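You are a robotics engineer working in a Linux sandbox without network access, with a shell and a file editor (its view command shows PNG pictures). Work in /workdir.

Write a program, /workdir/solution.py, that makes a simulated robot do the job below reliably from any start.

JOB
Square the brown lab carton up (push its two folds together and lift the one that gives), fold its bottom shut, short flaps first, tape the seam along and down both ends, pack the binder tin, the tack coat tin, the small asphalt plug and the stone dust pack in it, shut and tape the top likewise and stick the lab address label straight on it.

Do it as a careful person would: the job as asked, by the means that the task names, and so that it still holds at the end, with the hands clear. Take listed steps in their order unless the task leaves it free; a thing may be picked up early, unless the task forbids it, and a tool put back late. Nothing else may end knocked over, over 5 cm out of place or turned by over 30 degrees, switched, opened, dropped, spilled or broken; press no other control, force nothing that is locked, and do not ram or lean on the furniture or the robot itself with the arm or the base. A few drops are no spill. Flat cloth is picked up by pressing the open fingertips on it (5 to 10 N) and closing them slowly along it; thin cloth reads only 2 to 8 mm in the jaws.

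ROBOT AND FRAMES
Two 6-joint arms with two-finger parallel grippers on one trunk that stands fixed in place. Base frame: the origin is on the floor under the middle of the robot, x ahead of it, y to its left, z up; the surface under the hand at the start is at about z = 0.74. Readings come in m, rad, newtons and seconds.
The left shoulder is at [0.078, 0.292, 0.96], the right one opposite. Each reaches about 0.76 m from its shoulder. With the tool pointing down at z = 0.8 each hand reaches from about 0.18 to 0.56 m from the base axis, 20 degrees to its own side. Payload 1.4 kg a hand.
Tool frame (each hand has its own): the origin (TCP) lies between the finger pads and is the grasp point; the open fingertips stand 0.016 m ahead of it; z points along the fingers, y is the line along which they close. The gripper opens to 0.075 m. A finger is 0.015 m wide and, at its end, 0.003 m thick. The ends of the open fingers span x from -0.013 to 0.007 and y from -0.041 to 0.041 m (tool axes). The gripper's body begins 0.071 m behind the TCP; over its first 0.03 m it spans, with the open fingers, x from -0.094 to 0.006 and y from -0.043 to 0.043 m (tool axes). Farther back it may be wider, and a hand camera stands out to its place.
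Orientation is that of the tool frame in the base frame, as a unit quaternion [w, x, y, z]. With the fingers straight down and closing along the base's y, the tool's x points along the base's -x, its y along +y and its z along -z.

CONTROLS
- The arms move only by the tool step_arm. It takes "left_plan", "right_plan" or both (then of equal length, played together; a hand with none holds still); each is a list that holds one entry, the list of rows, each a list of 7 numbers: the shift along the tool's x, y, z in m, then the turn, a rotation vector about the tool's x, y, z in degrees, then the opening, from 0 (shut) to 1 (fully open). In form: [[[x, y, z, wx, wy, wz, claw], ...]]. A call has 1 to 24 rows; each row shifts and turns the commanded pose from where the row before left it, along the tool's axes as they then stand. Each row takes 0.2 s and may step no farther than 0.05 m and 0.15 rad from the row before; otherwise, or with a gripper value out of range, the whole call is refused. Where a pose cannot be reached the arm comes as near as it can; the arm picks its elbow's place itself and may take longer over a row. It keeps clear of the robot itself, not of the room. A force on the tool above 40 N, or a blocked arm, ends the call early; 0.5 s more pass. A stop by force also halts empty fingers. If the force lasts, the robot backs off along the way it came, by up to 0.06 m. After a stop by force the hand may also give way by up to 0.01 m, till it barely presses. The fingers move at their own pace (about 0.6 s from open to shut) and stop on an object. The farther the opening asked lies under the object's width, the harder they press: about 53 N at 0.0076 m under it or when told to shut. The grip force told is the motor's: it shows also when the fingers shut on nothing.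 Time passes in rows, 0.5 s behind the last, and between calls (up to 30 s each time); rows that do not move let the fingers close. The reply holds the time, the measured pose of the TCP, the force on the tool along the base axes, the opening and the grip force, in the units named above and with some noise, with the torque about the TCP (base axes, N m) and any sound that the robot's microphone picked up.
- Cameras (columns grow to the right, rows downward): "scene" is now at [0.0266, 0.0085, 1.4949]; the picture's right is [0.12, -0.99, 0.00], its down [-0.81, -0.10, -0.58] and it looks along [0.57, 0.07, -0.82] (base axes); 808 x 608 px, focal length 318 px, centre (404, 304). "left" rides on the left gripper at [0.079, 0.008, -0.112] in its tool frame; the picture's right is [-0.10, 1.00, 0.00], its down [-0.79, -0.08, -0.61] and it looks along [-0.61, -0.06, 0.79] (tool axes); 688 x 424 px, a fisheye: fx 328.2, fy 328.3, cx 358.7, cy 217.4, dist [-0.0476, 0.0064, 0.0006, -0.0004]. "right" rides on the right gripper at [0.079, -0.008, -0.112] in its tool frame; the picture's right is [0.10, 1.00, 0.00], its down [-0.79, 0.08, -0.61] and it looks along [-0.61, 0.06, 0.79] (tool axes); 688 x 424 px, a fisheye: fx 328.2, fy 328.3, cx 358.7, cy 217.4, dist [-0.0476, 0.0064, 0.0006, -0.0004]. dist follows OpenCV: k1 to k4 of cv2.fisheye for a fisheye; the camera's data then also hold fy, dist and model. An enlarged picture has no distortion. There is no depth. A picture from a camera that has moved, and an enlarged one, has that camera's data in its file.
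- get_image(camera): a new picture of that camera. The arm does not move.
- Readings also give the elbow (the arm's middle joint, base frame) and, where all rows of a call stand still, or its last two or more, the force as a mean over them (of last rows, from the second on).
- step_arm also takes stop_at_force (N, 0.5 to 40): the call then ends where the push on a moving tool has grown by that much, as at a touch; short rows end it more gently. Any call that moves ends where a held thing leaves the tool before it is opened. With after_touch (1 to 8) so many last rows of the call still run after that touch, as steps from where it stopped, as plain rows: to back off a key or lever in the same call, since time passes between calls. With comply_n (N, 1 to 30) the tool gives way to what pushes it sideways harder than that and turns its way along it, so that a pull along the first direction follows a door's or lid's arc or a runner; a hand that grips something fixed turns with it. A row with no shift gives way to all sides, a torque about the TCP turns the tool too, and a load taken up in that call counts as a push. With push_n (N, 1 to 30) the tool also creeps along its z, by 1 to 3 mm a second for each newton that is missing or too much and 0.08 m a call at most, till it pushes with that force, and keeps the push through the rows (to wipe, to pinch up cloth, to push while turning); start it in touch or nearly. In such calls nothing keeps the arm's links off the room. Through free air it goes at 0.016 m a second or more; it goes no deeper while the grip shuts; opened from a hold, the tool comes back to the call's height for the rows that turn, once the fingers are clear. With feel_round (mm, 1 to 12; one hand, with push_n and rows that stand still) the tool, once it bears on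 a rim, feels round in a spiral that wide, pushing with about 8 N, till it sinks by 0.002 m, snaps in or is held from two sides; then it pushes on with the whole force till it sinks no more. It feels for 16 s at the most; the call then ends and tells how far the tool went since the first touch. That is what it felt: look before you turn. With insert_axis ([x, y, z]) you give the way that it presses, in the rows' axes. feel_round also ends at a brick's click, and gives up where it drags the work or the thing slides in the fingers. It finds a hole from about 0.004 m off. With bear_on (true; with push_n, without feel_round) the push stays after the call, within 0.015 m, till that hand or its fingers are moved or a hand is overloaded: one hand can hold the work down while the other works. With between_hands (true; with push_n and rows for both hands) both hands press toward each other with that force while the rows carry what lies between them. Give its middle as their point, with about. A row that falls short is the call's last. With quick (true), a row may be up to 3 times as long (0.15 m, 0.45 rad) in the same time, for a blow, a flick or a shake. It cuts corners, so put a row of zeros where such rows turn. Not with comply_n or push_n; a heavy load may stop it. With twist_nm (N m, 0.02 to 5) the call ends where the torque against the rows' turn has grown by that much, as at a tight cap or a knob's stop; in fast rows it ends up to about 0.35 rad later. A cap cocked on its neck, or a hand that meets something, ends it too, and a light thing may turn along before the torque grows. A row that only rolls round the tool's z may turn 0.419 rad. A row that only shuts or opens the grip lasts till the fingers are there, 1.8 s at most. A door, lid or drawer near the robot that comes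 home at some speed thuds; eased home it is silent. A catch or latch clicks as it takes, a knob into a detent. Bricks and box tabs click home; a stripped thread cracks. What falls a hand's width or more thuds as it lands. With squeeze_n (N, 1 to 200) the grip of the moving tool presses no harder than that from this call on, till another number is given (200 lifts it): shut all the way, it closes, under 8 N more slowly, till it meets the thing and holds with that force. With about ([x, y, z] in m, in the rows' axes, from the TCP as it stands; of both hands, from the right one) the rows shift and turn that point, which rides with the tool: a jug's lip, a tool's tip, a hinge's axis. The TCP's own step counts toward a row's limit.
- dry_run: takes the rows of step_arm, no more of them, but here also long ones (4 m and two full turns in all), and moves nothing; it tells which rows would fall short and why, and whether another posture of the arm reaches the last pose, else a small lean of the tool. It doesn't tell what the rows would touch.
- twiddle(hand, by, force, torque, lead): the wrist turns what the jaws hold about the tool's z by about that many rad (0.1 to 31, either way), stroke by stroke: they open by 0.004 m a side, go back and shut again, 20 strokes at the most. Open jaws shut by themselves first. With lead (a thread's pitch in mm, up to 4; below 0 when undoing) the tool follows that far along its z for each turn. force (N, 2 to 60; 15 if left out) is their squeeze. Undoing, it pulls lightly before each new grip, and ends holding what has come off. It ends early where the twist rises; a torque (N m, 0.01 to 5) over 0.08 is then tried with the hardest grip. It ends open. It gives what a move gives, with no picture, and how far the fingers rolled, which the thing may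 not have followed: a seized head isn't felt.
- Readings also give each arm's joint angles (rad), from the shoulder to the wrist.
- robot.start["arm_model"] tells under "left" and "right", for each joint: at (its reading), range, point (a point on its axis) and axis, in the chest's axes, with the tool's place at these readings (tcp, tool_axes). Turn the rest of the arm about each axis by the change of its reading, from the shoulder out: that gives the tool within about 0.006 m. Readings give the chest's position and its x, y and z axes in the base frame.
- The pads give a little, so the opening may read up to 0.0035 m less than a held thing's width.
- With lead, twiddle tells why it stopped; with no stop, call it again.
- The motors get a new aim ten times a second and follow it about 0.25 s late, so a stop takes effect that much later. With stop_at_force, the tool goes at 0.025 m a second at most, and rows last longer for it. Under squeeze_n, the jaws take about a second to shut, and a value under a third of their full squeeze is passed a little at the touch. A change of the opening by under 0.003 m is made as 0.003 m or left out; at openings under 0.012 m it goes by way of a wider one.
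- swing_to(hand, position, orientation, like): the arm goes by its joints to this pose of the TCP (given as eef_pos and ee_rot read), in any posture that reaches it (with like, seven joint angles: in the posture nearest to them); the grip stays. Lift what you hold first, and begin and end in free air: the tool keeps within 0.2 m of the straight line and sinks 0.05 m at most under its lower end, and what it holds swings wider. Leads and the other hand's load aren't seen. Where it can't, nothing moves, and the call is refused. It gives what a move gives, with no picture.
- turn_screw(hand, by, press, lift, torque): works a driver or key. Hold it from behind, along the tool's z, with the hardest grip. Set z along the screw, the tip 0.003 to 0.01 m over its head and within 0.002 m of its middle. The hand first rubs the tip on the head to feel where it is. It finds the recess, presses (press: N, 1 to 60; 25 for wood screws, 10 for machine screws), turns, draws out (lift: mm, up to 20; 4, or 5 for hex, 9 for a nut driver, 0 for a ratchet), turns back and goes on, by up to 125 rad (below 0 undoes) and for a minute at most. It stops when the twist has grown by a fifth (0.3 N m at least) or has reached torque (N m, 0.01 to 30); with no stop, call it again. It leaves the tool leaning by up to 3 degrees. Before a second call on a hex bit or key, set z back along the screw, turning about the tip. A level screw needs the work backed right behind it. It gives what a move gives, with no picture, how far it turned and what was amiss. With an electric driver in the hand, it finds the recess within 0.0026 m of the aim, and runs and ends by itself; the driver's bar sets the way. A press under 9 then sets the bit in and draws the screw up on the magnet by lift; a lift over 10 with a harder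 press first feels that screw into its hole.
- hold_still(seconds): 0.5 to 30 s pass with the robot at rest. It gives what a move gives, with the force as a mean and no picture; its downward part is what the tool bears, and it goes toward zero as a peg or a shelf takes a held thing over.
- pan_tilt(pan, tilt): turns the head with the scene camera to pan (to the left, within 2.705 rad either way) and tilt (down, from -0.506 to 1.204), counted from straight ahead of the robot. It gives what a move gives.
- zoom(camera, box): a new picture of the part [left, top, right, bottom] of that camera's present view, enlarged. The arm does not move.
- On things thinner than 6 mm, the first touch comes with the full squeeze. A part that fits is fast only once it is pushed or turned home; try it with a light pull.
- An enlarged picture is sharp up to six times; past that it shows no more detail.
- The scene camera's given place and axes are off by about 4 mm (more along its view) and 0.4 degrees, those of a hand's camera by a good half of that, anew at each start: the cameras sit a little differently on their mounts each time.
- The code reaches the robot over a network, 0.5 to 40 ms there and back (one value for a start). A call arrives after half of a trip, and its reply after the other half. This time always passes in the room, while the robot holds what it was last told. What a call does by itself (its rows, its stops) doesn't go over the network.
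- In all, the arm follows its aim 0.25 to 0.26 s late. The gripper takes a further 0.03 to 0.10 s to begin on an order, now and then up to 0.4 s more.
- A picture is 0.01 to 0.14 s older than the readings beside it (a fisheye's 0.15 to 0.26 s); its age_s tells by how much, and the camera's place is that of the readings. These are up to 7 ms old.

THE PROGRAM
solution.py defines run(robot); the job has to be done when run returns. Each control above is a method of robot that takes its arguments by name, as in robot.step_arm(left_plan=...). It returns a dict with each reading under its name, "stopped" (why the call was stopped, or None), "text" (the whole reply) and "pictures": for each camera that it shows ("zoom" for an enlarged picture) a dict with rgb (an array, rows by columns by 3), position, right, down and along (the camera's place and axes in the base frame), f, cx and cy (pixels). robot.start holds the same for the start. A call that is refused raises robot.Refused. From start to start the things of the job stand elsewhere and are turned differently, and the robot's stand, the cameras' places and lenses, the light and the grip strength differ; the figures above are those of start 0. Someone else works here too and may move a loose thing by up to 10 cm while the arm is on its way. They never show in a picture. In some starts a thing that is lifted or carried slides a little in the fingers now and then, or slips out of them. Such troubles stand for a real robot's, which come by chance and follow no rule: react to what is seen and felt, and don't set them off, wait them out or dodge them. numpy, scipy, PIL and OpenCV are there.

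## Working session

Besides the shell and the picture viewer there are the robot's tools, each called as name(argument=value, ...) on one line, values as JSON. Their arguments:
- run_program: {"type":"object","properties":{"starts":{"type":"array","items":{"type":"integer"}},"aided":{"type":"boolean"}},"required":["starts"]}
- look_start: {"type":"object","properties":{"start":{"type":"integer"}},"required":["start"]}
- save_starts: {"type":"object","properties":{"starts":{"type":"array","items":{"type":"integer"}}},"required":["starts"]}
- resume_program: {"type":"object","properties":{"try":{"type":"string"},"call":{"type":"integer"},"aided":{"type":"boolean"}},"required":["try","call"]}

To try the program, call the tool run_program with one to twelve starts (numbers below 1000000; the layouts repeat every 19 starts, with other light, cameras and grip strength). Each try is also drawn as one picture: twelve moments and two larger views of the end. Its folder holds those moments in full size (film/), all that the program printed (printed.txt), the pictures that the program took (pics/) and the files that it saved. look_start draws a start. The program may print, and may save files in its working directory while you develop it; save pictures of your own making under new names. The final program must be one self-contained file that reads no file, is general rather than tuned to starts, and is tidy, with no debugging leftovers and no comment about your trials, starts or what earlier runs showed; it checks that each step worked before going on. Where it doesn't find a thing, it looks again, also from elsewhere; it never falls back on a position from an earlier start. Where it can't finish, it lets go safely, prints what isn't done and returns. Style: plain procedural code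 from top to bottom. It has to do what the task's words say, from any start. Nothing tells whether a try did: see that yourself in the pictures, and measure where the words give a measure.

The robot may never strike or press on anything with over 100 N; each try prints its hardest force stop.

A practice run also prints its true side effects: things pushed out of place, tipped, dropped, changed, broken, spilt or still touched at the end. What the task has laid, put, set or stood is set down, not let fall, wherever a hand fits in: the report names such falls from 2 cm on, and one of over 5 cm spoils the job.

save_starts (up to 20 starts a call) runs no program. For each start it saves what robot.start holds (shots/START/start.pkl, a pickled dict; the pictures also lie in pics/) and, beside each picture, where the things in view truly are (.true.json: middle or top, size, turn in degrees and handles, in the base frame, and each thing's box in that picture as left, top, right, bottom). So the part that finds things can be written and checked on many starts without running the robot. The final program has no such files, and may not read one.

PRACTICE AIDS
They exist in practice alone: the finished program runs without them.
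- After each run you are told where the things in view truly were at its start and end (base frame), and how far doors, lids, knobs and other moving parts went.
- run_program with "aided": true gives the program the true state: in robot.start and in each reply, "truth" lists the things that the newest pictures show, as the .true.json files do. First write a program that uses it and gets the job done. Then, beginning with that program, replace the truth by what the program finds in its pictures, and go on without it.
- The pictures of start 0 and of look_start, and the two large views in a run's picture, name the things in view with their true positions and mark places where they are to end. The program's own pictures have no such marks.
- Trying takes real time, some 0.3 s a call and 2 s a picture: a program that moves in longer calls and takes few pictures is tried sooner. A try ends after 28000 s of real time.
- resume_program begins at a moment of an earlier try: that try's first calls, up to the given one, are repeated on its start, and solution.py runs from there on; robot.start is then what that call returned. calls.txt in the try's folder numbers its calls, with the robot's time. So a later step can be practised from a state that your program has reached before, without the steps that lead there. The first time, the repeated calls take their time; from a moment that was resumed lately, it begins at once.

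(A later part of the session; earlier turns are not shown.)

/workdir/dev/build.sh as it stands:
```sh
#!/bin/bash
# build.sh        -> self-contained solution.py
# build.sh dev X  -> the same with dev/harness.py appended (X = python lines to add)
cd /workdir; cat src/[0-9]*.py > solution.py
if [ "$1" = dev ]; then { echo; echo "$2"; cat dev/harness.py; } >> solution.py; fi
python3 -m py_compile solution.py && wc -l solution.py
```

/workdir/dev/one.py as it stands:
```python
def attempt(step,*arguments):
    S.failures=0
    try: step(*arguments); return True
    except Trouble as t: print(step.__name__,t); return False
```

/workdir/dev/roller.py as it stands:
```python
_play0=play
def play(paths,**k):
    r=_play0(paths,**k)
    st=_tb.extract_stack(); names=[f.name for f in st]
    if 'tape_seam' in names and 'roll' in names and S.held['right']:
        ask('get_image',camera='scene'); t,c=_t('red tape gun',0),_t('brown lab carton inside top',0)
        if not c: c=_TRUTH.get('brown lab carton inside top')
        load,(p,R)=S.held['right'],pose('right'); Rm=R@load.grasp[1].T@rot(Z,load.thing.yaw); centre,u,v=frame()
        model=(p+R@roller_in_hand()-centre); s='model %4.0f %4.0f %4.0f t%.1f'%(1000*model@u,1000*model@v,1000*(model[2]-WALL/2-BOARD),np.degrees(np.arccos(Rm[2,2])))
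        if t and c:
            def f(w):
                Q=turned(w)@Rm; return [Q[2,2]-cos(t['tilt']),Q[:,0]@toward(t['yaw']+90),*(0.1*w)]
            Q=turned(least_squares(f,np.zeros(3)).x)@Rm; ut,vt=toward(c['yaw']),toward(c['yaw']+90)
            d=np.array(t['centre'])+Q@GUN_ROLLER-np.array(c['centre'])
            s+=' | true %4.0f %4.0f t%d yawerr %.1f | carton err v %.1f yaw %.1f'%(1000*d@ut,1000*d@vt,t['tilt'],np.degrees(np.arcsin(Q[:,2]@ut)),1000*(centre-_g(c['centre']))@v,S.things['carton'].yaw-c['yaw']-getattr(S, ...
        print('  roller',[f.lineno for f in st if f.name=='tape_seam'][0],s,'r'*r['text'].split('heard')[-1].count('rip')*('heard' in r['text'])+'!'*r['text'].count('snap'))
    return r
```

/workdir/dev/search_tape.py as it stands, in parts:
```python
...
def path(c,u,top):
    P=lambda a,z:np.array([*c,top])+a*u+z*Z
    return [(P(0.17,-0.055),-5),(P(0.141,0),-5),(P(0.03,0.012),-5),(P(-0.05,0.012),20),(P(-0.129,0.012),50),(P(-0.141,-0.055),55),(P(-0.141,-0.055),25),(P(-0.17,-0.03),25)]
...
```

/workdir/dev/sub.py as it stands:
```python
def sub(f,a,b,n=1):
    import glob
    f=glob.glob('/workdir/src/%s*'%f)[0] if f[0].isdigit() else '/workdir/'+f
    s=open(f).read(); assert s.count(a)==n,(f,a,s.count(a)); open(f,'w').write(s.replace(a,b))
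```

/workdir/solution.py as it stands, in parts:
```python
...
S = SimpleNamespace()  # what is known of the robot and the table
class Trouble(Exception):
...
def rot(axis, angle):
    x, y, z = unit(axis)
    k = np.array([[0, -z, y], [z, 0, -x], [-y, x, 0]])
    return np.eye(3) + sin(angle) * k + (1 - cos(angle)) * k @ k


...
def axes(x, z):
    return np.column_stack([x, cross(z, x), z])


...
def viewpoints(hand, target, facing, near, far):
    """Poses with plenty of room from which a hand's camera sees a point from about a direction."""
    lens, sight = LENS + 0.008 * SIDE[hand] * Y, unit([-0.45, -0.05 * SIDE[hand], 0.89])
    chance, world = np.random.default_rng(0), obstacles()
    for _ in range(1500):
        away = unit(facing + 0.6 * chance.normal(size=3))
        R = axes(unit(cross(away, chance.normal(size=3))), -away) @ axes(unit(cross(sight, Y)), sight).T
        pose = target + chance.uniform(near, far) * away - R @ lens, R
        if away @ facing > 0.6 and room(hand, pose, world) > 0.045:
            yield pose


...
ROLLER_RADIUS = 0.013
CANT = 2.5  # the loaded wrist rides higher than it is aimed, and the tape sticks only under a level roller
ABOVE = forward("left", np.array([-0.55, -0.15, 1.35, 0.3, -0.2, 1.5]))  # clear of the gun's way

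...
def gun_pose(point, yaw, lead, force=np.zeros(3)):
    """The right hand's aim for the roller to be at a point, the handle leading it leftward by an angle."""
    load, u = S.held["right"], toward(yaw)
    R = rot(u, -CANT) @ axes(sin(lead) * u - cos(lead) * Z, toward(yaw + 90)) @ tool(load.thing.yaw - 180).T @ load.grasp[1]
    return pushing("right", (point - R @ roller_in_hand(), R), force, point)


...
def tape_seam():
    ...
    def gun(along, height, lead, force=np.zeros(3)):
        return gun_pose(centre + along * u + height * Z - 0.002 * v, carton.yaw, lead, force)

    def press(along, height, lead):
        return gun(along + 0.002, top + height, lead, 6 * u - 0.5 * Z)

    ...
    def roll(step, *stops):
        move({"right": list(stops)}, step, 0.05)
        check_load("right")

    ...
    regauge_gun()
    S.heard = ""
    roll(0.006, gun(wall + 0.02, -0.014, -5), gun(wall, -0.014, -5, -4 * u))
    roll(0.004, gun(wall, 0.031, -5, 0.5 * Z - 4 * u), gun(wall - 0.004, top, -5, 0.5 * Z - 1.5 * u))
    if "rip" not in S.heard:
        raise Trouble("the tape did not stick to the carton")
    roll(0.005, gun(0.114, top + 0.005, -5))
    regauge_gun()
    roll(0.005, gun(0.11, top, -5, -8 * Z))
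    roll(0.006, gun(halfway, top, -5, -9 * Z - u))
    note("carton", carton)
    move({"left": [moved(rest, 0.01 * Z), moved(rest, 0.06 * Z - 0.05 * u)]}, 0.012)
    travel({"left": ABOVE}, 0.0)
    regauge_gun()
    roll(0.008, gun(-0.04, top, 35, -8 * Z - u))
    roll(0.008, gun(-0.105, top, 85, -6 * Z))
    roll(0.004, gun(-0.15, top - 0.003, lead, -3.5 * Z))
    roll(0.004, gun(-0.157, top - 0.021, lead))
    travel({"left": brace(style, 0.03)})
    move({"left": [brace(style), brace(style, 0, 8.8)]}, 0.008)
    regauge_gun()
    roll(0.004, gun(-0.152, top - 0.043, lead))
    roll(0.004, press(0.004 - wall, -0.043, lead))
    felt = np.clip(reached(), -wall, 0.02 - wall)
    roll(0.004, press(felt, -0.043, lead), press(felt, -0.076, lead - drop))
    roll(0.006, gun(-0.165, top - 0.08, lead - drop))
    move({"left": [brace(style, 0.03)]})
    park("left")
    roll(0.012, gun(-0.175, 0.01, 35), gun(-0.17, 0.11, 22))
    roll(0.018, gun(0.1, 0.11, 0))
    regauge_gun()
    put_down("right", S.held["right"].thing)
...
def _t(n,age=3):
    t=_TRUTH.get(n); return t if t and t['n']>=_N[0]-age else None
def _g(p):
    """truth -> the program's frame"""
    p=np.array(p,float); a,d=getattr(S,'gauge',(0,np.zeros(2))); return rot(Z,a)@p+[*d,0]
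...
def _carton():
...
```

run_program(starts=[202,213,201,195,205,207,211,212], aided=true)

```text
start 202: the program ran to its end; ended at 486 s after 285 calls; force stops 0; side effects: lc carton back bottom is still touched; lc carton front bottom is still touched; lc gun is still touched; picture: runs/096_start202/film.png
truly, at the start (base frame, m): binder tin middle [0.532, 0.199, 0.758], turned -29.0 degrees; brown lab carton inside top [0.237, 0.151, 0.828], turned -84.0 degrees; tack coat tin middle [0.542, -0.246, 0.758], turned -83.0 degrees; small asphalt plug middle [0.532, 0.101, 0.759], turned -101.0 degrees; stone dust pack middle [0.634, 0.309, 0.757], turned -11.0 degrees; lab address label middle [0.377, 0.385, 0.815], turned -95.0 degrees; brown lab carton back wall middle [0.3, -0.013, 0.752], turned to 178.0 degrees (shut 90.0, open 0.0); brown lab carton back bottom flap middle [0.206, -0.023, 0.752], turned to 0.0 degrees (shut 90.0, open 0.0); brown lab carton back top flap middle [0.393, -0.004, 0.752], turned to 0.0 degrees (shut 90.0, open 0.0); brown lab carton left wall middle [0.277, 0.195, 0.749], turned to 2.0 degrees (shut 90.0, open 0.0); brown lab carton left top flap middle [0.367, 0.205, 0.749], turned to 0.0 degrees (shut 90.0, open 0.0); label feeder middle [0.403, 0.383, 0.777], turned -95.0 degrees; brown lab carton left bottom flap middle [0.188, 0.186, 0.749], turned to 0.0 degrees (shut 90.0, open 0.0); brown lab carton front bottom flap middle [0.188, 0.146, 0.742], turned to 0.0 degrees (shut 90.0, open 0.0); brown lab carton front top flap middle [0.375, 0.165, 0.742], turned to 0.0 degrees (shut 90.0, open 0.0); red tape gun middle [0.314, -0.261, 0.769], turned 8.0 degrees
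truly, at the end (base frame, m): brown lab carton middle [0.328, -0.151, 0.876], turned -88.0 degrees; binder tin middle [0.532, 0.199, 0.758], turned -29.0 degrees; brown lab carton inside top [0.415, -0.148, 0.921], turned -88.0 degrees; tack coat tin middle [0.561, -0.369, 0.758], turned -98.0 degrees; small asphalt plug middle [0.532, 0.101, 0.759], turned -101.0 degrees; stone dust pack middle [0.634, 0.309, 0.757], turned -11.0 degrees; brown lab carton left bottom flap middle [0.412, -0.068, 0.923], turned to 90.1 degrees (shut 90.0, open 0.0); brown lab carton left wall middle [0.412, -0.024, 0.876], turned to 88.1 degrees (shut 90.0, open 0.0); red tape gun middle [0.413, -0.353, 1.008], turned 86.0 degrees; brown lab carton front bottom flap middle [0.372, -0.15, 0.928], turned to 88.5 degrees (shut 90.0, open 0.0); brown lab carton back bottom flap middle [0.459, -0.153, 0.927], turned to 90.3 degrees (shut 90.0, open 0.0); brown lab carton back wall middle [0.502, -0.152, 0.876], turned to 91.9 degrees (shut 90.0, open 0.0); brown lab carton left top flap middle [0.412, -0.025, 0.786], turned to 1.1 degrees (shut 90.0, open 0.0); brown lab carton right bottom flap middle [0.419, -0.235, 0.923], turned to 90.0 degrees (shut 90.0, open 0.0); brown lab carton right wall middle [0.419, -0.278, 0.876], turned to 88.1 degrees (shut 90.0, open 0.0); brown lab carton front top flap middle [0.328, -0.151, 0.783], turned to -0.5 degrees (shut 90.0, open 0.0)
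truly, parts that move: brown lab carton back wall turns from 90 (shut) to 0 (open) degrees: 178 at the start, 45 to 178 on the way, 91.9 at the end; brown lab carton back bottom flap turns from 90 (shut) to 0 (open) degrees: 0 at the start, 0 to 90.3 on the way, 90.3 at the end; brown lab carton back top flap turns from 90 (shut) to 0 (open) degrees: 0 at the start, 0 to 3.8 on the way, 1.9 at the end; brown lab carton left wall turns from 90 (shut) to 0 (open) degrees: 2 at the start, 2 to 135 on the way, 88.1 at the end; brown lab carton left top flap turns from 90 (shut) to 0 (open) degrees: 0 at the start, 0 to 1.8 on the way, 1.1 at the end; brown lab carton left bottom flap turns from 90 (shut) to 0 (open) degrees: 0 at the start, 0 to 148.1 on the way, 90.1 at the end; brown lab carton front bottom flap turns from 90 (shut) to 0 (open) degrees: 0 at the start, 0 to 90.3 on the way, 88.5 at the end; brown lab carton front top flap turns from 90 (shut) to 0 (open) degrees: 0 at the start, -1.9 to 1.2 on the way, -0.5 at the end
CRASH in tape its bottom

start 213: the program ran to its end; ended at 441 s after 266 calls; force stops 0; side effects: lc carton back bottom is still touched; lc carton front bottom is still touched; lc gun is still touched; picture: runs/096_start213/film.png
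truly, at the start (base frame, m): brown lab carton middle [0.41, 0.085, 0.742], turned -90.0 degrees; binder tin middle [0.669, 0.335, 0.758], turned -121.0 degrees; brown lab carton inside top [0.365, 0.085, 0.828], turned -90.0 degrees; tack coat tin middle [0.685, -0.439, 0.758], turned 27.0 degrees; small asphalt plug middle [0.619, 0.047, 0.759], turned 9.0 degrees; stone dust pack middle [0.559, 0.416, 0.757], turned -168.0 degrees; lab address label middle [0.405, 0.33, 0.815], turned -90.0 degrees; brown lab carton back bottom flap middle [0.316, -0.085, 0.752], turned to 0.0 degrees (shut 90.0, open 0.0); brown lab carton front bottom flap middle [0.316, 0.085, 0.742], turned to 0.0 degrees (shut 90.0, open 0.0); brown lab carton back wall middle [0.41, -0.085, 0.752], turned to 178.0 degrees (shut 90.0, open 0.0); brown lab carton left bottom flap middle [0.32, 0.125, 0.749], turned to 0.0 degrees (shut 90.0, open 0.0); brown lab carton left wall middle [0.41, 0.125, 0.749], turned to 2.0 degrees (shut 90.0, open 0.0); brown lab carton back top flap middle [0.504, -0.085, 0.752], turned to 0.0 degrees (shut 90.0, open 0.0); label feeder middle [0.431, 0.33, 0.777], turned -90.0 degrees; brown lab carton front top flap middle [0.504, 0.085, 0.742], turned to 0.0 degrees (shut 90.0, open 0.0); brown lab carton left top flap middle [0.5, 0.125, 0.749], turned to 0.0 degrees (shut 90.0, open 0.0)
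truly, at the end (base frame, m): brown lab carton middle [0.329, -0.15, 0.876], turned -90.0 degrees; brown lab carton inside top [0.416, -0.15, 0.921], turned -90.0 degrees; tack coat tin middle [0.685, -0.439, 0.758], turned 27.0 degrees; small asphalt plug middle [0.619, 0.047, 0.759], turned 9.0 degrees; lab address label middle [0.405, 0.33, 0.815], turned -90.0 degrees; brown lab carton left bottom flap middle [0.415, -0.067, 0.922], turned to 91.4 degrees (shut 90.0, open 0.0); brown lab carton left wall middle [0.415, -0.024, 0.876], turned to 89.3 degrees (shut 90.0, open 0.0); red tape gun middle [0.414, -0.353, 1.003], turned 95.0 degrees; brown lab carton front bottom flap middle [0.372, -0.15, 0.928], turned to 88.7 degrees (shut 90.0, open 0.0); brown lab carton back bottom flap middle [0.46, -0.151, 0.927], turned to 90.3 degrees (shut 90.0, open 0.0); brown lab carton back wall middle [0.503, -0.151, 0.876], turned to 90.7 degrees (shut 90.0, open 0.0); brown lab carton left top flap middle [0.415, -0.025, 0.786], turned to 1.1 degrees (shut 90.0, open 0.0); brown lab carton right bottom flap middle [0.417, -0.234, 0.923], turned to 90.0 degrees (shut 90.0, open 0.0); brown lab carton right wall middle [0.417, -0.277, 0.876], turned to 89.3 degrees (shut 90.0, open 0.0); brown lab carton front top flap middle [0.329, -0.15, 0.783], turned to -0.4 degrees (shut 90.0, open 0.0); brown lab carton back top flap middle [0.502, -0.151, 0.783], turned to 1.9 degrees (shut 90.0, open 0.0)
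truly, parts that move: brown lab carton back bottom flap turns from 90 (shut) to 0 (open) degrees: 0 at the start, 0 to 90.3 on the way, 90.3 at the end; brown lab carton front bottom flap turns from 90 (shut) to 0 (open) degrees: 0 at the start, 0 to 90.3 on the way, 88.7 at the end; brown lab carton back wall turns from 90 (shut) to 0 (open) degrees: 178 at the start, 45 to 178 on the way, 90.7 at the end; brown lab carton left bottom flap turns from 90 (shut) to 0 (open) degrees: 0 at the start, 0 to 151.4 on the way, 91.4 at the end; brown lab carton left wall turns from 90 (shut) to 0 (open) degrees: 2 at the start, 2 to 135 on the way, 89.3 at the end; brown lab carton back top flap turns from 90 (shut) to 0 (open) degrees: 0 at the start, 0 to 3.2 on the way, 1.9 at the end; brown lab carton front top flap turns from 90 (shut) to 0 (open) degrees: 0 at the start, -3.9 to 0.9 on the way, -0.4 at the end; brown lab carton left top flap turns from 90 (shut) to 0 (open) degrees: 0 at the start, 0 to 2.3 on the way, 1.1 at the end
CRASH in tape its bottom

start 201: the program ran to its end; ended at 441 s after 264 calls; force stops 0; side effects: lc carton back bottom is still touched; lc carton front bottom is still touched; lc gun is still touched; picture: runs/096_start201/film.png
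truly, at the start (base frame, m): binder tin middle [0.319, 0.402, 0.758], turned 87.0 degrees; brown lab carton inside top [0.379, 0.201, 0.828], turned -111.0 degrees; tack coat tin middle [0.723, -0.347, 0.758], turned -122.0 degrees; small asphalt plug middle [0.7, -0.252, 0.759], turned 38.0 degrees; stone dust pack middle [0.633, 0.569, 0.757], turned 8.0 degrees; lab address label middle [0.429, 0.453, 0.815], turned -57.0 degrees; brown lab carton right bottom flap middle [0.262, 0.02, 0.745], turned to -0.0 degrees (shut 90.0, open 0.0); brown lab carton back bottom flap middle [0.273, 0.059, 0.752], turned to 0.0 degrees (shut 90.0, open 0.0); brown lab carton back wall middle [0.361, 0.026, 0.752], turned to 178.0 degrees (shut 90.0, open 0.0); brown lab carton back top flap middle [0.448, -0.007, 0.752], turned to 0.0 degrees (shut 90.0, open 0.0); red tape gun middle [0.407, -0.206, 0.769], turned 10.0 degrees; brown lab carton front bottom flap middle [0.333, 0.218, 0.742], turned to 0.0 degrees (shut 90.0, open 0.0); brown lab carton left bottom flap middle [0.351, 0.254, 0.749], turned to 0.0 degrees (shut 90.0, open 0.0); brown lab carton left wall middle [0.435, 0.223, 0.749], turned to 2.0 degrees (shut 90.0, open 0.0); brown lab carton front top flap middle [0.509, 0.152, 0.742], turned to 0.0 degrees (shut 90.0, open 0.0); label feeder middle [0.451, 0.467, 0.777], turned -57.0 degrees
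truly, at the end (base frame, m): brown lab carton middle [0.328, -0.152, 0.876], turned -90.0 degrees; brown lab carton inside top [0.415, -0.152, 0.921], turned -90.0 degrees; tack coat tin middle [0.723, -0.347, 0.758], turned -122.0 degrees; small asphalt plug middle [0.7, -0.252, 0.759], turned 38.0 degrees; stone dust pack middle [0.633, 0.569, 0.757], turned 8.0 degrees; lab address label middle [0.429, 0.453, 0.815], turned -57.0 degrees; brown lab carton left bottom flap middle [0.415, -0.069, 0.923], turned to 90.1 degrees (shut 90.0, open 0.0); brown lab carton left wall middle [0.415, -0.026, 0.876], turned to 89.9 degrees (shut 90.0, open 0.0); red tape gun middle [0.41, -0.356, 1.005], turned 93.0 degrees; brown lab carton front bottom flap middle [0.371, -0.152, 0.928], turned to 89.4 degrees (shut 90.0, open 0.0); brown lab carton back bottom flap middle [0.459, -0.152, 0.927], turned to 90.3 degrees (shut 90.0, open 0.0); brown lab carton back wall middle [0.502, -0.153, 0.876], turned to 90.1 degrees (shut 90.0, open 0.0); brown lab carton left top flap middle [0.415, -0.026, 0.786], turned to 1.1 degrees (shut 90.0, open 0.0); brown lab carton right bottom flap middle [0.415, -0.236, 0.923], turned to 90.0 degrees (shut 90.0, open 0.0); brown lab carton right wall middle [0.415, -0.279, 0.876], turned to 89.9 degrees (shut 90.0, open 0.0); brown lab carton front top flap middle [0.327, -0.152, 0.783], turned to -0.8 degrees (shut 90.0, open 0.0)
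truly, parts that move: brown lab carton right bottom flap turns from 90 (shut) to 0 (open) degrees: -0 at the start, -0 to 143 on the way, 90 at the end; brown lab carton back bottom flap turns from 90 (shut) to 0 (open) degrees: 0 at the start, 0 to 90.3 on the way, 90.3 at the end; brown lab carton back wall turns from 90 (shut) to 0 (open) degrees: 178 at the start, 45 to 178 on the way, 90.1 at the end; brown lab carton back top flap turns from 90 (shut) to 0 (open) degrees: 0 at the start, 0 to 3.5 on the way, 2.1 at the end; brown lab carton front bottom flap turns from 90 (shut) to 0 (open) degrees: 0 at the start, 0 to 90.3 on the way, 89.4 at the end; brown lab carton left bottom flap turns from 90 (shut) to 0 (open) degrees: 0 at the start, 0 to 149.5 on the way, 90.1 at the end; brown lab carton left wall turns from 90 (shut) to 0 (open) degrees: 2 at the start, 2 to 135 on the way, 89.9 at the end; brown lab carton front top flap turns from 90 (shut) to 0 (open) degrees: 0 at the start, -4.2 to 0.9 on the way, -0.8 at the end
CRASH in tape its bottom

start 195: the program ran to its end; ended at 462 s after 280 calls; force stops 0; side effects: lc carton back bottom is still touched; lc carton front bottom is still touched; lc gun is still touched; picture: runs/096_start195/film.png
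truly, at the start (base frame, m): brown lab carton middle [0.31, 0.085, 0.742], turned -90.0 degrees; binder tin middle [0.556, 0.331, 0.758], turned -143.0 degrees; brown lab carton inside top [0.265, 0.085, 0.828], turned -90.0 degrees; tack coat tin middle [0.539, -0.409, 0.758], turned -17.0 degrees; small asphalt plug middle [0.524, -0.067, 0.759], turned -109.0 degrees; stone dust pack middle [0.437, 0.457, 0.757], turned 95.0 degrees; lab address label middle [0.305, 0.33, 0.815], turned -90.0 degrees; red tape gun middle [0.316, -0.321, 0.769], turned 10.0 degrees; label feeder middle [0.331, 0.33, 0.777], turned -90.0 degrees; brown lab carton right wall middle [0.31, -0.125, 0.745], turned to 2.0 degrees (shut 90.0, open 0.0); brown lab carton right bottom flap middle [0.22, -0.125, 0.745], turned to -0.0 degrees (shut 90.0, open 0.0); brown lab carton right top flap middle [0.4, -0.125, 0.745], turned to -0.0 degrees (shut 90.0, open 0.0); brown lab carton back wall middle [0.31, -0.085, 0.752], turned to 178.0 degrees (shut 90.0, open 0.0); brown lab carton back bottom flap middle [0.216, -0.085, 0.752], turned to 0.0 degrees (shut 90.0, open 0.0); brown lab carton back top flap middle [0.404, -0.085, 0.752], turned to 0.0 degrees (shut 90.0, open 0.0)
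truly, at the end (base frame, m): brown lab carton middle [0.33, -0.147, 0.876], turned -90.0 degrees; binder tin middle [0.556, 0.331, 0.758], turned -143.0 degrees; brown lab carton inside top [0.417, -0.148, 0.921], turned -90.0 degrees; tack coat tin middle [0.539, -0.409, 0.758], turned -17.0 degrees; small asphalt plug middle [0.51, -0.489, 0.759], turned -159.0 degrees; lab address label middle [0.305, 0.33, 0.815], turned -90.0 degrees; brown lab carton left bottom flap middle [0.418, -0.064, 0.922], turned to 91.1 degrees (shut 90.0, open 0.0); brown lab carton left wall middle [0.418, -0.021, 0.876], turned to 90.1 degrees (shut 90.0, open 0.0); red tape gun middle [0.414, -0.348, 0.994], turned 168.0 degrees; brown lab carton front bottom flap middle [0.373, -0.148, 0.928], turned to 89.4 degrees (shut 90.0, open 0.0); brown lab carton back bottom flap middle [0.46, -0.148, 0.927], turned to 90.3 degrees (shut 90.0, open 0.0); brown lab carton back wall middle [0.504, -0.148, 0.876], turned to 89.9 degrees (shut 90.0, open 0.0); brown lab carton left top flap middle [0.418, -0.022, 0.786], turned to 1.1 degrees (shut 90.0, open 0.0); brown lab carton right bottom flap middle [0.416, -0.231, 0.923], turned to 90.1 degrees (shut 90.0, open 0.0); brown lab carton right wall middle [0.416, -0.274, 0.876], turned to 90.1 degrees (shut 90.0, open 0.0); brown lab carton front top flap middle [0.329, -0.147, 0.783], turned to -0.9 degrees (shut 90.0, open 0.0)
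truly, parts that move: brown lab carton right wall turns from 90 (shut) to 0 (open) degrees: 2 at the start, 2 to 135 on the way, 90.1 at the end; brown lab carton right bottom flap turns from 90 (shut) to 0 (open) degrees: -0 at the start, -0 to 144.8 on the way, 90.1 at the end; brown lab carton right top flap turns from 90 (shut) to 0 (open) degrees: -0 at the start, -0 to -0 on the way, 0 at the end; brown lab carton back wall turns from 90 (shut) to 0 (open) degrees: 178 at the start, 45 to 178 on the way, 89.9 at the end; brown lab carton back bottom flap turns from 90 (shut) to 0 (open) degrees: 0 at the start, -1.3 to 90.3 on the way, 90.3 at the end; brown lab carton back top flap turns from 90 (shut) to 0 (open) degrees: 0 at the start, 0 to 4 on the way, 0.6 at the end; brown lab carton front top flap turns from 90 (shut) to 0 (open) degrees: 0 at the start, -0.9 to 1 on the way, -0.9 at the end; brown lab carton left top flap turns from 90 (shut) to 0 (open) degrees: 0 at the start, 0 to 2.1 on the way, 1.1 at the end
CRASH in tape its bottom

start 205: the program ran to its end; ended at 425 s after 257 calls; force stops 0; side effects: lc carton back bottom is still touched; lc carton front bottom is still touched; lc gun is still touched; picture: runs/096_start205/film.png
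truly, at the start (base frame, m): binder tin middle [0.568, 0.136, 0.758], turned -117.0 degrees; brown lab carton inside top [0.327, 0.138, 0.828], turned -97.0 degrees; tack coat tin middle [0.683, -0.219, 0.758], turned -133.0 degrees; small asphalt plug middle [0.639, -0.422, 0.759], turned 140.0 degrees; stone dust pack middle [0.604, 0.483, 0.757], turned 136.0 degrees; lab address label middle [0.438, 0.444, 0.815], turned -106.0 degrees; brown lab carton back bottom flap middle [0.258, -0.025, 0.752], turned to 0.0 degrees (shut 90.0, open 0.0); brown lab carton back wall middle [0.351, -0.036, 0.752], turned to 178.0 degrees (shut 90.0, open 0.0); brown lab carton left bottom flap middle [0.286, 0.183, 0.749], turned to 0.0 degrees (shut 90.0, open 0.0); brown lab carton left wall middle [0.376, 0.173, 0.749], turned to 2.0 degrees (shut 90.0, open 0.0); brown lab carton front bottom flap middle [0.278, 0.144, 0.742], turned to 0.0 degrees (shut 90.0, open 0.0); brown lab carton back top flap middle [0.444, -0.047, 0.752], turned to 0.0 degrees (shut 90.0, open 0.0); brown lab carton left top flap middle [0.465, 0.162, 0.749], turned to 0.0 degrees (shut 90.0, open 0.0); brown lab carton front top flap middle [0.464, 0.122, 0.742], turned to 0.0 degrees (shut 90.0, open 0.0); label feeder middle [0.463, 0.437, 0.777], turned -106.0 degrees; red tape gun middle [0.37, -0.275, 0.769], turned 10.0 degrees
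truly, at the end (base frame, m): brown lab carton middle [0.329, -0.148, 0.876], turned -90.0 degrees; binder tin middle [0.568, 0.136, 0.758], turned -117.0 degrees; brown lab carton inside top [0.416, -0.147, 0.921], turned -90.0 degrees; tack coat tin middle [0.683, -0.219, 0.758], turned -133.0 degrees; small asphalt plug middle [0.639, -0.422, 0.759], turned 140.0 degrees; stone dust pack middle [0.604, 0.483, 0.757], turned 136.0 degrees; brown lab carton left bottom flap middle [0.416, -0.064, 0.923], turned to 90.3 degrees (shut 90.0, open 0.0); brown lab carton left wall middle [0.415, -0.02, 0.876], turned to 90.0 degrees (shut 90.0, open 0.0); red tape gun middle [0.411, -0.348, 1.002], turned 70.0 degrees; brown lab carton front bottom flap middle [0.373, -0.148, 0.928], turned to 89.3 degrees (shut 90.0, open 0.0); brown lab carton back bottom flap middle [0.46, -0.147, 0.927], turned to 90.3 degrees (shut 90.0, open 0.0); brown lab carton back wall middle [0.503, -0.146, 0.876], turned to 89.9 degrees (shut 90.0, open 0.0); brown lab carton left top flap middle [0.415, -0.021, 0.786], turned to 1.1 degrees (shut 90.0, open 0.0); brown lab carton right bottom flap middle [0.417, -0.231, 0.923], turned to 90.0 degrees (shut 90.0, open 0.0); brown lab carton right wall middle [0.417, -0.274, 0.876], turned to 90.0 degrees (shut 90.0, open 0.0); brown lab carton front top flap middle [0.329, -0.148, 0.783], turned to -0.5 degrees (shut 90.0, open 0.0)
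truly, parts that move: brown lab carton back bottom flap turns from 90 (shut) to 0 (open) degrees: 0 at the start, 0 to 90.3 on the way, 90.3 at the end; brown lab carton back wall turns from 90 (shut) to 0 (open) degrees: 178 at the start, 45 to 178 on the way, 89.9 at the end; brown lab carton left bottom flap turns from 90 (shut) to 0 (open) degrees: 0 at the start, 0 to 149.8 on the way, 90.3 at the end; brown lab carton left wall turns from 90 (shut) to 0 (open) degrees: 2 at the start, 2 to 135 on the way, 90 at the end; brown lab carton front bottom flap turns from 90 (shut) to 0 (open) degrees: 0 at the start, 0 to 90.3 on the way, 89.3 at the end; brown lab carton back top flap turns from 90 (shut) to 0 (open) degrees: 0 at the start, -0.9 to 2.2 on the way, 1.7 at the end; brown lab carton left top flap turns from 90 (shut) to 0 (open) degrees: 0 at the start, 0 to 1.8 on the way, 1.1 at the end; brown lab carton front top flap turns from 90 (shut) to 0 (open) degrees: 0 at the start, -4.1 to 1.2 on the way, -0.5 at the end
CRASH in tape its bottom

start 207: the program ran to its end; ended at 447 s after 265 calls; force stops 0; side effects: lc carton back bottom is still touched; lc carton front bottom is still touched; lc gun is still touched; picture: runs/096_start207/film.png
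truly, at the start (base frame, m): brown lab carton middle [0.32, 0.037, 0.742], turned -88.0 degrees; binder tin middle [0.544, 0.196, 0.758], turned -95.0 degrees; brown lab carton inside top [0.275, 0.035, 0.828], turned -88.0 degrees; tack coat tin middle [0.454, -0.572, 0.758], turned 105.0 degrees; small asphalt plug middle [0.574, 0.062, 0.759], turned 178.0 degrees; stone dust pack middle [0.644, 0.352, 0.757], turned 139.0 degrees; lab address label middle [0.388, 0.285, 0.815], turned -55.0 degrees; brown lab carton back bottom flap middle [0.233, -0.136, 0.752], turned to 0.0 degrees (shut 90.0, open 0.0); brown lab carton back wall middle [0.327, -0.132, 0.752], turned to 178.0 degrees (shut 90.0, open 0.0); brown lab carton front bottom flap middle [0.226, 0.033, 0.742], turned to 0.0 degrees (shut 90.0, open 0.0); brown lab carton left bottom flap middle [0.228, 0.074, 0.749], turned to 0.0 degrees (shut 90.0, open 0.0); brown lab carton left wall middle [0.318, 0.077, 0.749], turned to 2.0 degrees (shut 90.0, open 0.0); brown lab carton back top flap middle [0.421, -0.129, 0.752], turned to 0.0 degrees (shut 90.0, open 0.0); label feeder middle [0.409, 0.3, 0.777], turned -55.0 degrees; brown lab carton front top flap middle [0.414, 0.041, 0.742], turned to 0.0 degrees (shut 90.0, open 0.0); brown lab carton left top flap middle [0.408, 0.081, 0.749], turned to 0.0 degrees (shut 90.0, open 0.0)
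truly, at the end (base frame, m): brown lab carton middle [0.33, -0.148, 0.876], turned -89.0 degrees; binder tin middle [0.544, 0.196, 0.758], turned -95.0 degrees; brown lab carton inside top [0.416, -0.147, 0.921], turned -89.0 degrees; tack coat tin middle [0.454, -0.572, 0.758], turned 105.0 degrees; small asphalt plug middle [0.574, 0.062, 0.759], turned 178.0 degrees; stone dust pack middle [0.644, 0.352, 0.757], turned 139.0 degrees; lab address label middle [0.388, 0.285, 0.815], turned -55.0 degrees; brown lab carton left bottom flap middle [0.414, -0.064, 0.921], turned to 92.3 degrees (shut 90.0, open 0.0); red tape gun middle [0.417, -0.354, 1.005], turned 75.0 degrees; brown lab carton front bottom flap middle [0.373, -0.147, 0.927], turned to 90.3 degrees (shut 90.0, open 0.0); brown lab carton left wall middle [0.414, -0.021, 0.876], turned to 88.9 degrees (shut 90.0, open 0.0); brown lab carton back bottom flap middle [0.46, -0.149, 0.927], turned to 90.2 degrees (shut 90.0, open 0.0); brown lab carton back wall middle [0.503, -0.148, 0.876], turned to 91.1 degrees (shut 90.0, open 0.0); brown lab carton right bottom flap middle [0.419, -0.232, 0.923], turned to 90.0 degrees (shut 90.0, open 0.0); brown lab carton left top flap middle [0.414, -0.022, 0.786], turned to 1.1 degrees (shut 90.0, open 0.0); brown lab carton front top flap middle [0.331, -0.148, 0.783], turned to 1.4 degrees (shut 90.0, open 0.0)
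truly, parts that move: brown lab carton back bottom flap turns from 90 (shut) to 0 (open) degrees: 0 at the start, 0 to 90.3 on the way, 90.2 at the end; brown lab carton back wall turns from 90 (shut) to 0 (open) degrees: 178 at the start, 45 to 178 on the way, 91.1 at the end; brown lab carton front bottom flap turns from 90 (shut) to 0 (open) degrees: 0 at the start, 0 to 90.3 on the way, 90.3 at the end; brown lab carton left bottom flap turns from 90 (shut) to 0 (open) degrees: 0 at the start, 0 to 152.9 on the way, 92.3 at the end; brown lab carton left wall turns from 90 (shut) to 0 (open) degrees: 2 at the start, 2 to 135 on the way, 88.9 at the end; brown lab carton back top flap turns from 90 (shut) to 0 (open) degrees: 0 at the start, 0 to 5.5 on the way, 0.7 at the end; brown lab carton front top flap turns from 90 (shut) to 0 (open) degrees: 0 at the start, -0.3 to 1.4 on the way, 1.4 at the end; brown lab carton left top flap turns from 90 (shut) to 0 (open) degrees: 0 at the start, 0 to 2.4 on the way, 1.1 at the end
CRASH in tape its bottom

start 211: the program ran to its end; ended at 139 s after 122 calls; force stops 0; side effects: none; picture: runs/096_start211/film.png
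truly, at the start (base frame, m): brown lab carton middle [0.31, 0.185, 0.742], turned -90.0 degrees; binder tin middle [0.487, 0.138, 0.758], turned 17.0 degrees; brown lab carton inside top [0.265, 0.185, 0.828], turned -90.0 degrees; tack coat tin middle [0.569, -0.209, 0.758], turned -170.0 degrees; small asphalt plug middle [0.502, 0.033, 0.759], turned -97.0 degrees; stone dust pack middle [0.525, 0.234, 0.757], turned -141.0 degrees; lab address label middle [0.305, 0.43, 0.815], turned -90.0 degrees; label feeder middle [0.331, 0.43, 0.777], turned -90.0 degrees; red tape gun middle [0.316, -0.221, 0.769], turned 10.0 degrees; brown lab carton left wall middle [0.31, 0.225, 0.749], turned to 2.0 degrees (shut 90.0, open 0.0); brown lab carton left top flap middle [0.4, 0.225, 0.749], turned to 0.0 degrees (shut 90.0, open 0.0); brown lab carton left bottom flap middle [0.22, 0.225, 0.749], turned to 0.0 degrees (shut 90.0, open 0.0); brown lab carton front top flap middle [0.404, 0.185, 0.742], turned to 0.0 degrees (shut 90.0, open 0.0); brown lab carton front bottom flap middle [0.216, 0.185, 0.742], turned to 0.0 degrees (shut 90.0, open 0.0); brown lab carton right wall middle [0.31, -0.025, 0.745], turned to 2.0 degrees (shut 90.0, open 0.0); brown lab carton right bottom flap middle [0.22, -0.025, 0.745], turned to -0.0 degrees (shut 90.0, open 0.0)
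truly, at the end (base frame, m): binder tin middle [0.487, 0.138, 0.758], turned 17.0 degrees; brown lab carton inside top [0.277, -0.007, 0.828], turned -90.0 degrees; tack coat tin middle [0.525, -0.243, 0.758], turned -168.0 degrees; small asphalt plug middle [0.502, 0.033, 0.759], turned -97.0 degrees; stone dust pack middle [0.525, 0.234, 0.757], turned -141.0 degrees; lab address label middle [0.305, 0.43, 0.815], turned -90.0 degrees; brown lab carton back top flap middle [0.415, -0.177, 0.752], turned to 0.0 degrees (shut 90.0, open 0.0); brown lab carton back wall middle [0.321, -0.177, 0.752], turned to 178.0 degrees (shut 90.0, open 0.0); brown lab carton front top flap middle [0.415, -0.007, 0.742], turned to 0.1 degrees (shut 90.0, open 0.0); brown lab carton left top flap middle [0.411, 0.033, 0.749], turned to 0.0 degrees (shut 90.0, open 0.0); label feeder middle [0.331, 0.43, 0.777], turned -90.0 degrees; leaflet middle [0.679, 0.1, 0.873], turned -90.0 degrees; red tape gun middle [0.416, -0.542, 0.769], turned 45.0 degrees; brown lab carton back bottom flap middle [0.227, -0.177, 0.752], turned to 0.0 degrees (shut 90.0, open 0.0); brown lab carton left wall middle [0.321, 0.033, 0.749], turned to 2.0 degrees (shut 90.0, open 0.0); brown lab carton front bottom flap middle [0.227, -0.007, 0.742], turned to 0.1 degrees (shut 90.0, open 0.0)
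truly, parts that move: brown lab carton left wall turns from 90 (shut) to 0 (open) degrees: 2 at the start, 2 to 2 on the way, 2 at the end; brown lab carton left top flap turns from 90 (shut) to 0 (open) degrees: 0 at the start, 0 to 0 on the way, 0 at the end; brown lab carton left bottom flap turns from 90 (shut) to 0 (open) degrees: 0 at the start, 0 to 0 on the way, 0 at the end; brown lab carton front top flap turns from 90 (shut) to 0 (open) degrees: 0 at the start, 0 to 0.1 on the way, 0.1 at the end; brown lab carton front bottom flap turns from 90 (shut) to 0 (open) degrees: 0 at the start, 0 to 0.1 on the way, 0.1 at the end; brown lab carton right wall turns from 90 (shut) to 0 (open) degrees: 2 at the start, 2 to 2 on the way, 2 at the end; brown lab carton right bottom flap turns from 90 (shut) to 0 (open) degrees: -0 at the start, -0 to -0 on the way, -0 at the end; brown lab carton back top flap turns from 90 (shut) to 0 (open) degrees: 0 at the start, 0 to 0 on the way, 0 at the end
FAILED keep the tack coat tin within reach

start 212: the program ran to its end; ended at 436 s after 261 calls; force stops 0; side effects: lc carton back bottom is still touched; lc carton front bottom is still touched; lc gun is still touched; picture: runs/096_start212/film.png
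truly, at the start (base frame, m): binder tin middle [0.54, 0.124, 0.758], turned 32.0 degrees; brown lab carton inside top [0.27, 0.059, 0.828], turned -87.0 degrees; tack coat tin middle [0.613, -0.465, 0.758], turned 55.0 degrees; small asphalt plug middle [0.649, -0.342, 0.759], turned 49.0 degrees; stone dust pack middle [0.528, 0.357, 0.757], turned -125.0 degrees; lab address label middle [0.306, 0.287, 0.815], turned -82.0 degrees; red tape gun middle [0.322, -0.344, 0.769], turned 6.0 degrees; label feeder middle [0.331, 0.291, 0.777], turned -82.0 degrees; brown lab carton right bottom flap middle [0.236, -0.153, 0.745], turned to -0.0 degrees (shut 90.0, open 0.0); brown lab carton right wall middle [0.326, -0.149, 0.745], turned to 2.0 degrees (shut 90.0, open 0.0); brown lab carton back bottom flap middle [0.23, -0.113, 0.752], turned to 0.0 degrees (shut 90.0, open 0.0); brown lab carton right top flap middle [0.415, -0.144, 0.745], turned to -0.0 degrees (shut 90.0, open 0.0); brown lab carton back wall middle [0.324, -0.108, 0.752], turned to 178.0 degrees (shut 90.0, open 0.0)
truly, at the end (base frame, m): brown lab carton middle [0.323, -0.151, 0.876], turned -90.0 degrees; binder tin middle [0.54, 0.124, 0.758], turned 32.0 degrees; brown lab carton inside top [0.41, -0.151, 0.921], turned -90.0 degrees; tack coat tin middle [0.613, -0.465, 0.758], turned 55.0 degrees; small asphalt plug middle [0.649, -0.342, 0.759], turned 49.0 degrees; stone dust pack middle [0.528, 0.357, 0.757], turned -125.0 degrees; lab address label middle [0.306, 0.287, 0.815], turned -82.0 degrees; brown lab carton left bottom flap middle [0.409, -0.067, 0.92], turned to 93.7 degrees (shut 90.0, open 0.0); brown lab carton left wall middle [0.409, -0.024, 0.876], turned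 to 89.6 degrees (shut 90.0, open 0.0); red tape gun middle [0.403, -0.355, 1.007], turned 74.0 degrees; brown lab carton front bottom flap middle [0.366, -0.151, 0.928], turned to 89.2 degrees (shut 90.0, open 0.0); brown lab carton back bottom flap middle [0.454, -0.151, 0.927], turned to 90.3 degrees (shut 90.0, open 0.0); brown lab carton back wall middle [0.497, -0.151, 0.876], turned to 90.4 degrees (shut 90.0, open 0.0); brown lab carton left top flap middle [0.409, -0.025, 0.786], turned to 1.1 degrees (shut 90.0, open 0.0); brown lab carton right bottom flap middle [0.41, -0.235, 0.923], turned to 90.0 degrees (shut 90.0, open 0.0); brown lab carton right wall middle [0.411, -0.278, 0.876], turned to 89.6 degrees (shut 90.0, open 0.0)
truly, parts that move: brown lab carton right bottom flap turns from 90 (shut) to 0 (open) degrees: -0 at the start, -0 to 143.6 on the way, 90 at the end; brown lab carton right wall turns from 90 (shut) to 0 (open) degrees: 2 at the start, 2 to 135 on the way, 89.6 at the end; brown lab carton back bottom flap turns from 90 (shut) to 0 (open) degrees: 0 at the start, 0 to 90.3 on the way, 90.3 at the end; brown lab carton right top flap turns from 90 (shut) to 0 (open) degrees: -0 at the start, -0 to -0 on the way, 0 at the end; brown lab carton back wall turns from 90 (shut) to 0 (open) degrees: 178 at the start, 45 to 178 on the way, 90.4 at the end; brown lab carton back top flap turns from 90 (shut) to 0 (open) degrees: 0 at the start, 0 to 4.5 on the way, 1.9 at the end; brown lab carton left top flap turns from 90 (shut) to 0 (open) degrees: 0 at the start, 0 to 2.1 on the way, 1.1 at the end; brown lab carton front top flap turns from 90 (shut) to 0 (open) degrees: 0 at the start, -0.4 to 0.9 on the way, -0.3 at the end
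CRASH in tape its bottom
```

```bash
cd /workdir; tail -8 runs/096_start202/log.txt | cut -c1-200; tail -4 runs/096_start211/log.txt | cut -c1-200; grep -n "== step 12" runs/096*/log.txt
```

```text
  File "solution.py", line 581, in move
    play(paths, **options)
    ~~~~^^^^^^^^^^^^^^^^^^
  File "solution.py", line 2436, in play
    print('  roller',[f.lineno for f in st if f.name=='tape_seam'][0],s,'r'*r['text'].split('heard')[-1].count('rip')*('heard' in r['text'])+'!'*r['text'].count('snap'))
                                                                            ~^^^^^^^^
TypeError: 'NoneType' object is not subscriptable

113 120   choose put the tack coat tin down (0.55 -0.37 -19) 10
116 127   seen right tack coat tin err [-1.6 -2.9]  share 0.92 vis 1.00
122 140 keep_in_reach the tack coat tin was not gripped
122 140 FAILED keep the tack coat tin within reach
runs/096_start195/log.txt:64:241 395 == step 12 tape its bottom cpu 22
runs/096_start201/log.txt:62:226 376 == step 12 tape its bottom cpu 21
runs/096_start202/log.txt:61:247 420 == step 12 tape its bottom cpu 23
runs/096_start205/log.txt:59:215 357 == step 12 tape its bottom cpu 20
runs/096_start207/log.txt:61:227 382 == step 12 tape its bottom cpu 22
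runs/096_start212/log.txt:61:223 372 == step 12 tape its bottom cpu 22
runs/096_start213/log.txt:63:225 375 == step 12 tape its bottom cpu 22
```

```bash
cd /workdir; python3 - <<'E'
s=open('dev/roller.py').read()
s=s.replace("    r=_play0(paths,**k)\n","    n=len(S.heard); r=_play0(paths,**k); new=S.heard[n:]\n")
s=s.replace("""'r'*r['text'].split('heard')[-1].count('rip')*('heard' in r['text'])+'!'*r['text'].count('snap'))""","""'r'*new.count('rip')+'!'*new.count('snap'))""")
open('dev/roller.py','w').write(s)
E
dev/build.sh dev "LAST=12; CANT=0.0; RESUME=('096_start202',12)
$(cat dev/one.py)"; cat dev/roller.py >> solution.py; python3 -m py_compile solution.py
```

```text
2420 solution.py
```

resume_program(try="096_start202", call=247, aided=true)

```text
start 202: the program ran to its end; ended at 592 s after 95 calls; force stops 0; side effects: none; picture: runs/097_start202/film.png
truly, at the start (base frame, m): binder tin middle [0.532, 0.199, 0.758], turned -29.0 degrees; brown lab carton inside top [0.237, 0.151, 0.828], turned -84.0 degrees; tack coat tin middle [0.542, -0.246, 0.758], turned -83.0 degrees; small asphalt plug middle [0.532, 0.101, 0.759], turned -101.0 degrees; stone dust pack middle [0.634, 0.309, 0.757], turned -11.0 degrees; lab address label middle [0.377, 0.385, 0.815], turned -95.0 degrees; brown lab carton back wall middle [0.3, -0.013, 0.752], turned to 178.0 degrees (shut 90.0, open 0.0); brown lab carton back bottom flap middle [0.206, -0.023, 0.752], turned to 0.0 degrees (shut 90.0, open 0.0); brown lab carton back top flap middle [0.393, -0.004, 0.752], turned to 0.0 degrees (shut 90.0, open 0.0); brown lab carton left wall middle [0.277, 0.195, 0.749], turned to 2.0 degrees (shut 90.0, open 0.0); brown lab carton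 left top flap middle [0.367, 0.205, 0.749], turned to 0.0 degrees (shut 90.0, open 0.0); label feeder middle [0.403, 0.383, 0.777], turned -95.0 degrees; brown lab carton left bottom flap middle [0.188, 0.186, 0.749], turned to 0.0 degrees (shut 90.0, open 0.0); brown lab carton front bottom flap middle [0.188, 0.146, 0.742], turned to 0.0 degrees (shut 90.0, open 0.0); brown lab carton front top flap middle [0.375, 0.165, 0.742], turned to 0.0 degrees (shut 90.0, open 0.0); red tape gun middle [0.314, -0.261, 0.769], turned 8.0 degrees
truly, at the end (base frame, m): brown lab carton middle [0.318, -0.149, 0.876], turned -88.0 degrees; binder tin middle [0.532, 0.199, 0.758], turned -29.0 degrees; brown lab carton inside top [0.405, -0.146, 0.921], turned -88.0 degrees; tack coat tin middle [0.561, -0.369, 0.758], turned -98.0 degrees; small asphalt plug middle [0.532, 0.101, 0.759], turned -101.0 degrees; stone dust pack middle [0.634, 0.309, 0.757], turned -11.0 degrees; lab address label middle [0.377, 0.385, 0.815], turned -95.0 degrees; red tape gun middle [0.249, -0.597, 0.769], turned 21.0 degrees; brown lab carton right wall middle [0.409, -0.275, 0.876], turned to 88.2 degrees (shut 90.0, open 0.0); label feeder middle [0.403, 0.383, 0.777], turned -95.0 degrees; brown lab carton right bottom flap middle [0.409, -0.232, 0.923], turned to 90.0 degrees (shut 90.0, open 0.0); brown lab carton right top flap middle [0.409, -0.275, 0.787], turned to 0.0 degrees (shut 90.0, open 0.0); brown lab carton front bottom flap middle [0.361, -0.147, 0.927], turned to 90.3 degrees (shut 90.0, open 0.0)
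truly, parts that move: brown lab carton back wall turns from 90 (shut) to 0 (open) degrees: 178 at the start, 45 to 178 on the way, 91.8 at the end; brown lab carton back bottom flap turns from 90 (shut) to 0 (open) degrees: 0 at the start, 0 to 90.3 on the way, 90.1 at the end; brown lab carton back top flap turns from 90 (shut) to 0 (open) degrees: 0 at the start, 0 to 4.8 on the way, 0.4 at the end; brown lab carton left wall turns from 90 (shut) to 0 (open) degrees: 2 at the start, 2 to 135 on the way, 88.2 at the end; brown lab carton left top flap turns from 90 (shut) to 0 (open) degrees: 0 at the start, 0 to 1.8 on the way, 1 at the end; brown lab carton left bottom flap turns from 90 (shut) to 0 (open) degrees: 0 at the start, 0 to 148.1 on the way, 90 at the end; brown lab carton front bottom flap turns from 90 (shut) to 0 (open) degrees: 0 at the start, 0 to 90.3 on the way, 90.3 at the end; brown lab carton front top flap turns from 90 (shut) to 0 (open) degrees: 0 at the start, -2.6 to 1.2 on the way, 0.8 at the end
FAILED tape its bottom
```

```bash
cd /workdir; cut -c1-150 runs/097_start202/log.txt | grep -v choose
```

```text
247 420 == step 12 tape its bottom cpu 1
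252 427   seen scene gun err [0.9 5.2] 0.0 share 0.98 vis 0.48
254 427   carton on flaps [ 0.397 -0.121] -88.7 fold 90.0 share 0.93 err [ 2.8 -0.7] -1.5 wall 88 bot -,89,-,51 top -,-,-,-
264 448   carton on flaps [ 0.413 -0.147] -92.5 fold 90.0 share 0.93 err [5.9 3.2] -4.3 wall 88 bot -,89,-,51 top -,-,-,-
267 454   seen right gun err [-1.7 -0.5] 0.0 share 0.98 vis 0.61
273 460   regauge [-1.1 -0.6 -3.7] -0.3 t0 
280 474   carton on flaps [ 0.411 -0.144] -89.8 fold 90.0 share 0.96 err [3.  5.5] -0.6 wall 88 bot 90,90,90,88 top 1,-,-,0
283 484   regauge [ 7.   3.2 -0.4] 3.1 t93 
285 487   roller 1907 model  146    3  -63 t91.1 
287 492   roller 1908 model  122    4   25 t92.1 rr
289 494   roller 1911 model  113    1   21 t90.8 
290 494   regauge [ 0.4 -0.4  0. ] -0.4 t90 heard: rip, rip
292 498   roller 1913 model  114  -13    4 t87.8 
294 502   roller 1914 model   27   -8    4 t88.6 !
297 508   regauge [-1.1 -1.2 -0. ] -0.5 t89 eard: rip, ripheard: snap
300 515   roller 1919 model  -48   -1   10 t90.3 rr
303 521   roller 1920 model -104   -2    7 t90.1 r
305 525   roller 1921 model -149   -1  -21 t90.8 r
307 526   roller 1922 model -158   -2   -6 t90.3 
310 533   regauge [-6.3  3.1 -0. ] -0.4 t91 , ripheard: ripheard: rip
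312 535   roller 1926 model -152   -3  -25 t90.2 
314 538   roller 1927 model -125  -13  -38 t89.6 
316 540   roller 1929 model -119   -8  -58 t89.7 r
318 543   roller 1930 model -164   -1  -63 t90.1 
325 562   roller 1933 model -170   -1   54 t90.0 !
327 567   roller 1934 model  101    4   64 t91.3 
328 567   regauge [ 6.7 -2.  -0.1] 0.9 t92  ripheard: ripheard: snap
341 592   carton on flaps [ 0.404 -0.146] -92.0 fold 90.0 share 0.96 err [5.9 1.6] -3.8 wall 88 bot -,90,-,90 top -,-,-,-
342 592   taped scene False
342 592 tape_seam the seam is not taped all along
342 592 FAILED tape its bottom
```

```bash
cd /workdir; python3 - <<'E'
import sys; sys.path.insert(0,'dev')
from sub import sub
s=open('dev/roller.py').read()
s=s.replace("""t,c=_t('red tape gun',0),_t('brown lab carton inside top',0)
        if not c: c=_TRUTH.get('brown lab carton inside top')
""","""t=_t('red tape gun',0); c,cy,_=_carton(); ga=getattr(S,'gauge',[0])[0]
        if c is not None: _C[:]=[c,cy]
        c=_C and dict(centre=_C[0],yaw=_C[1]); t=t and dict(centre=_g(t['centre']),yaw=t['yaw']+ga,tilt=t['tilt'])
""").replace("(centre-_g(c['centre']))@v","(centre-c['centre'])@v").replace("-c['yaw']-getattr(S,'gauge',[0])[0])","-c['yaw'])")
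open('dev/roller.py','w').write("_C=[]\n"+s)
sub('75',"CANT = 2.5  # the loaded wrist rides higher than it is aimed, and the tape sticks only under a level roller\n","")
sub('75',"R = rot(u, -CANT) @ axes(","R = axes(")
sub('75',"height * Z - 0.002 * v, carton.yaw","height * Z, carton.yaw")
sub('75',"    roll(0.005, gun(0.11, top, -5, -8 * Z))\n","    roll(0.005, gun(0.113, top - 0.004, -5), gun(0.11, top, -5, -8 * Z))  # a push begun in the air would swing it off the seam\n")
sub('75',"    roll(0.004, press(0.004 - wall, -0.043, lead))\n","    roll(0.004, gun(0.004 - wall, top - 0.043, lead), press(0.004 - wall, -0.043, lead))\n")
E
dev/build.sh dev "LAST=12; RESUME=('096_start202',12)
$(cat dev/one.py)"; cat dev/roller.py >> solution.py; python3 -m py_compile solution.py
```

```text
2419 solution.py
```

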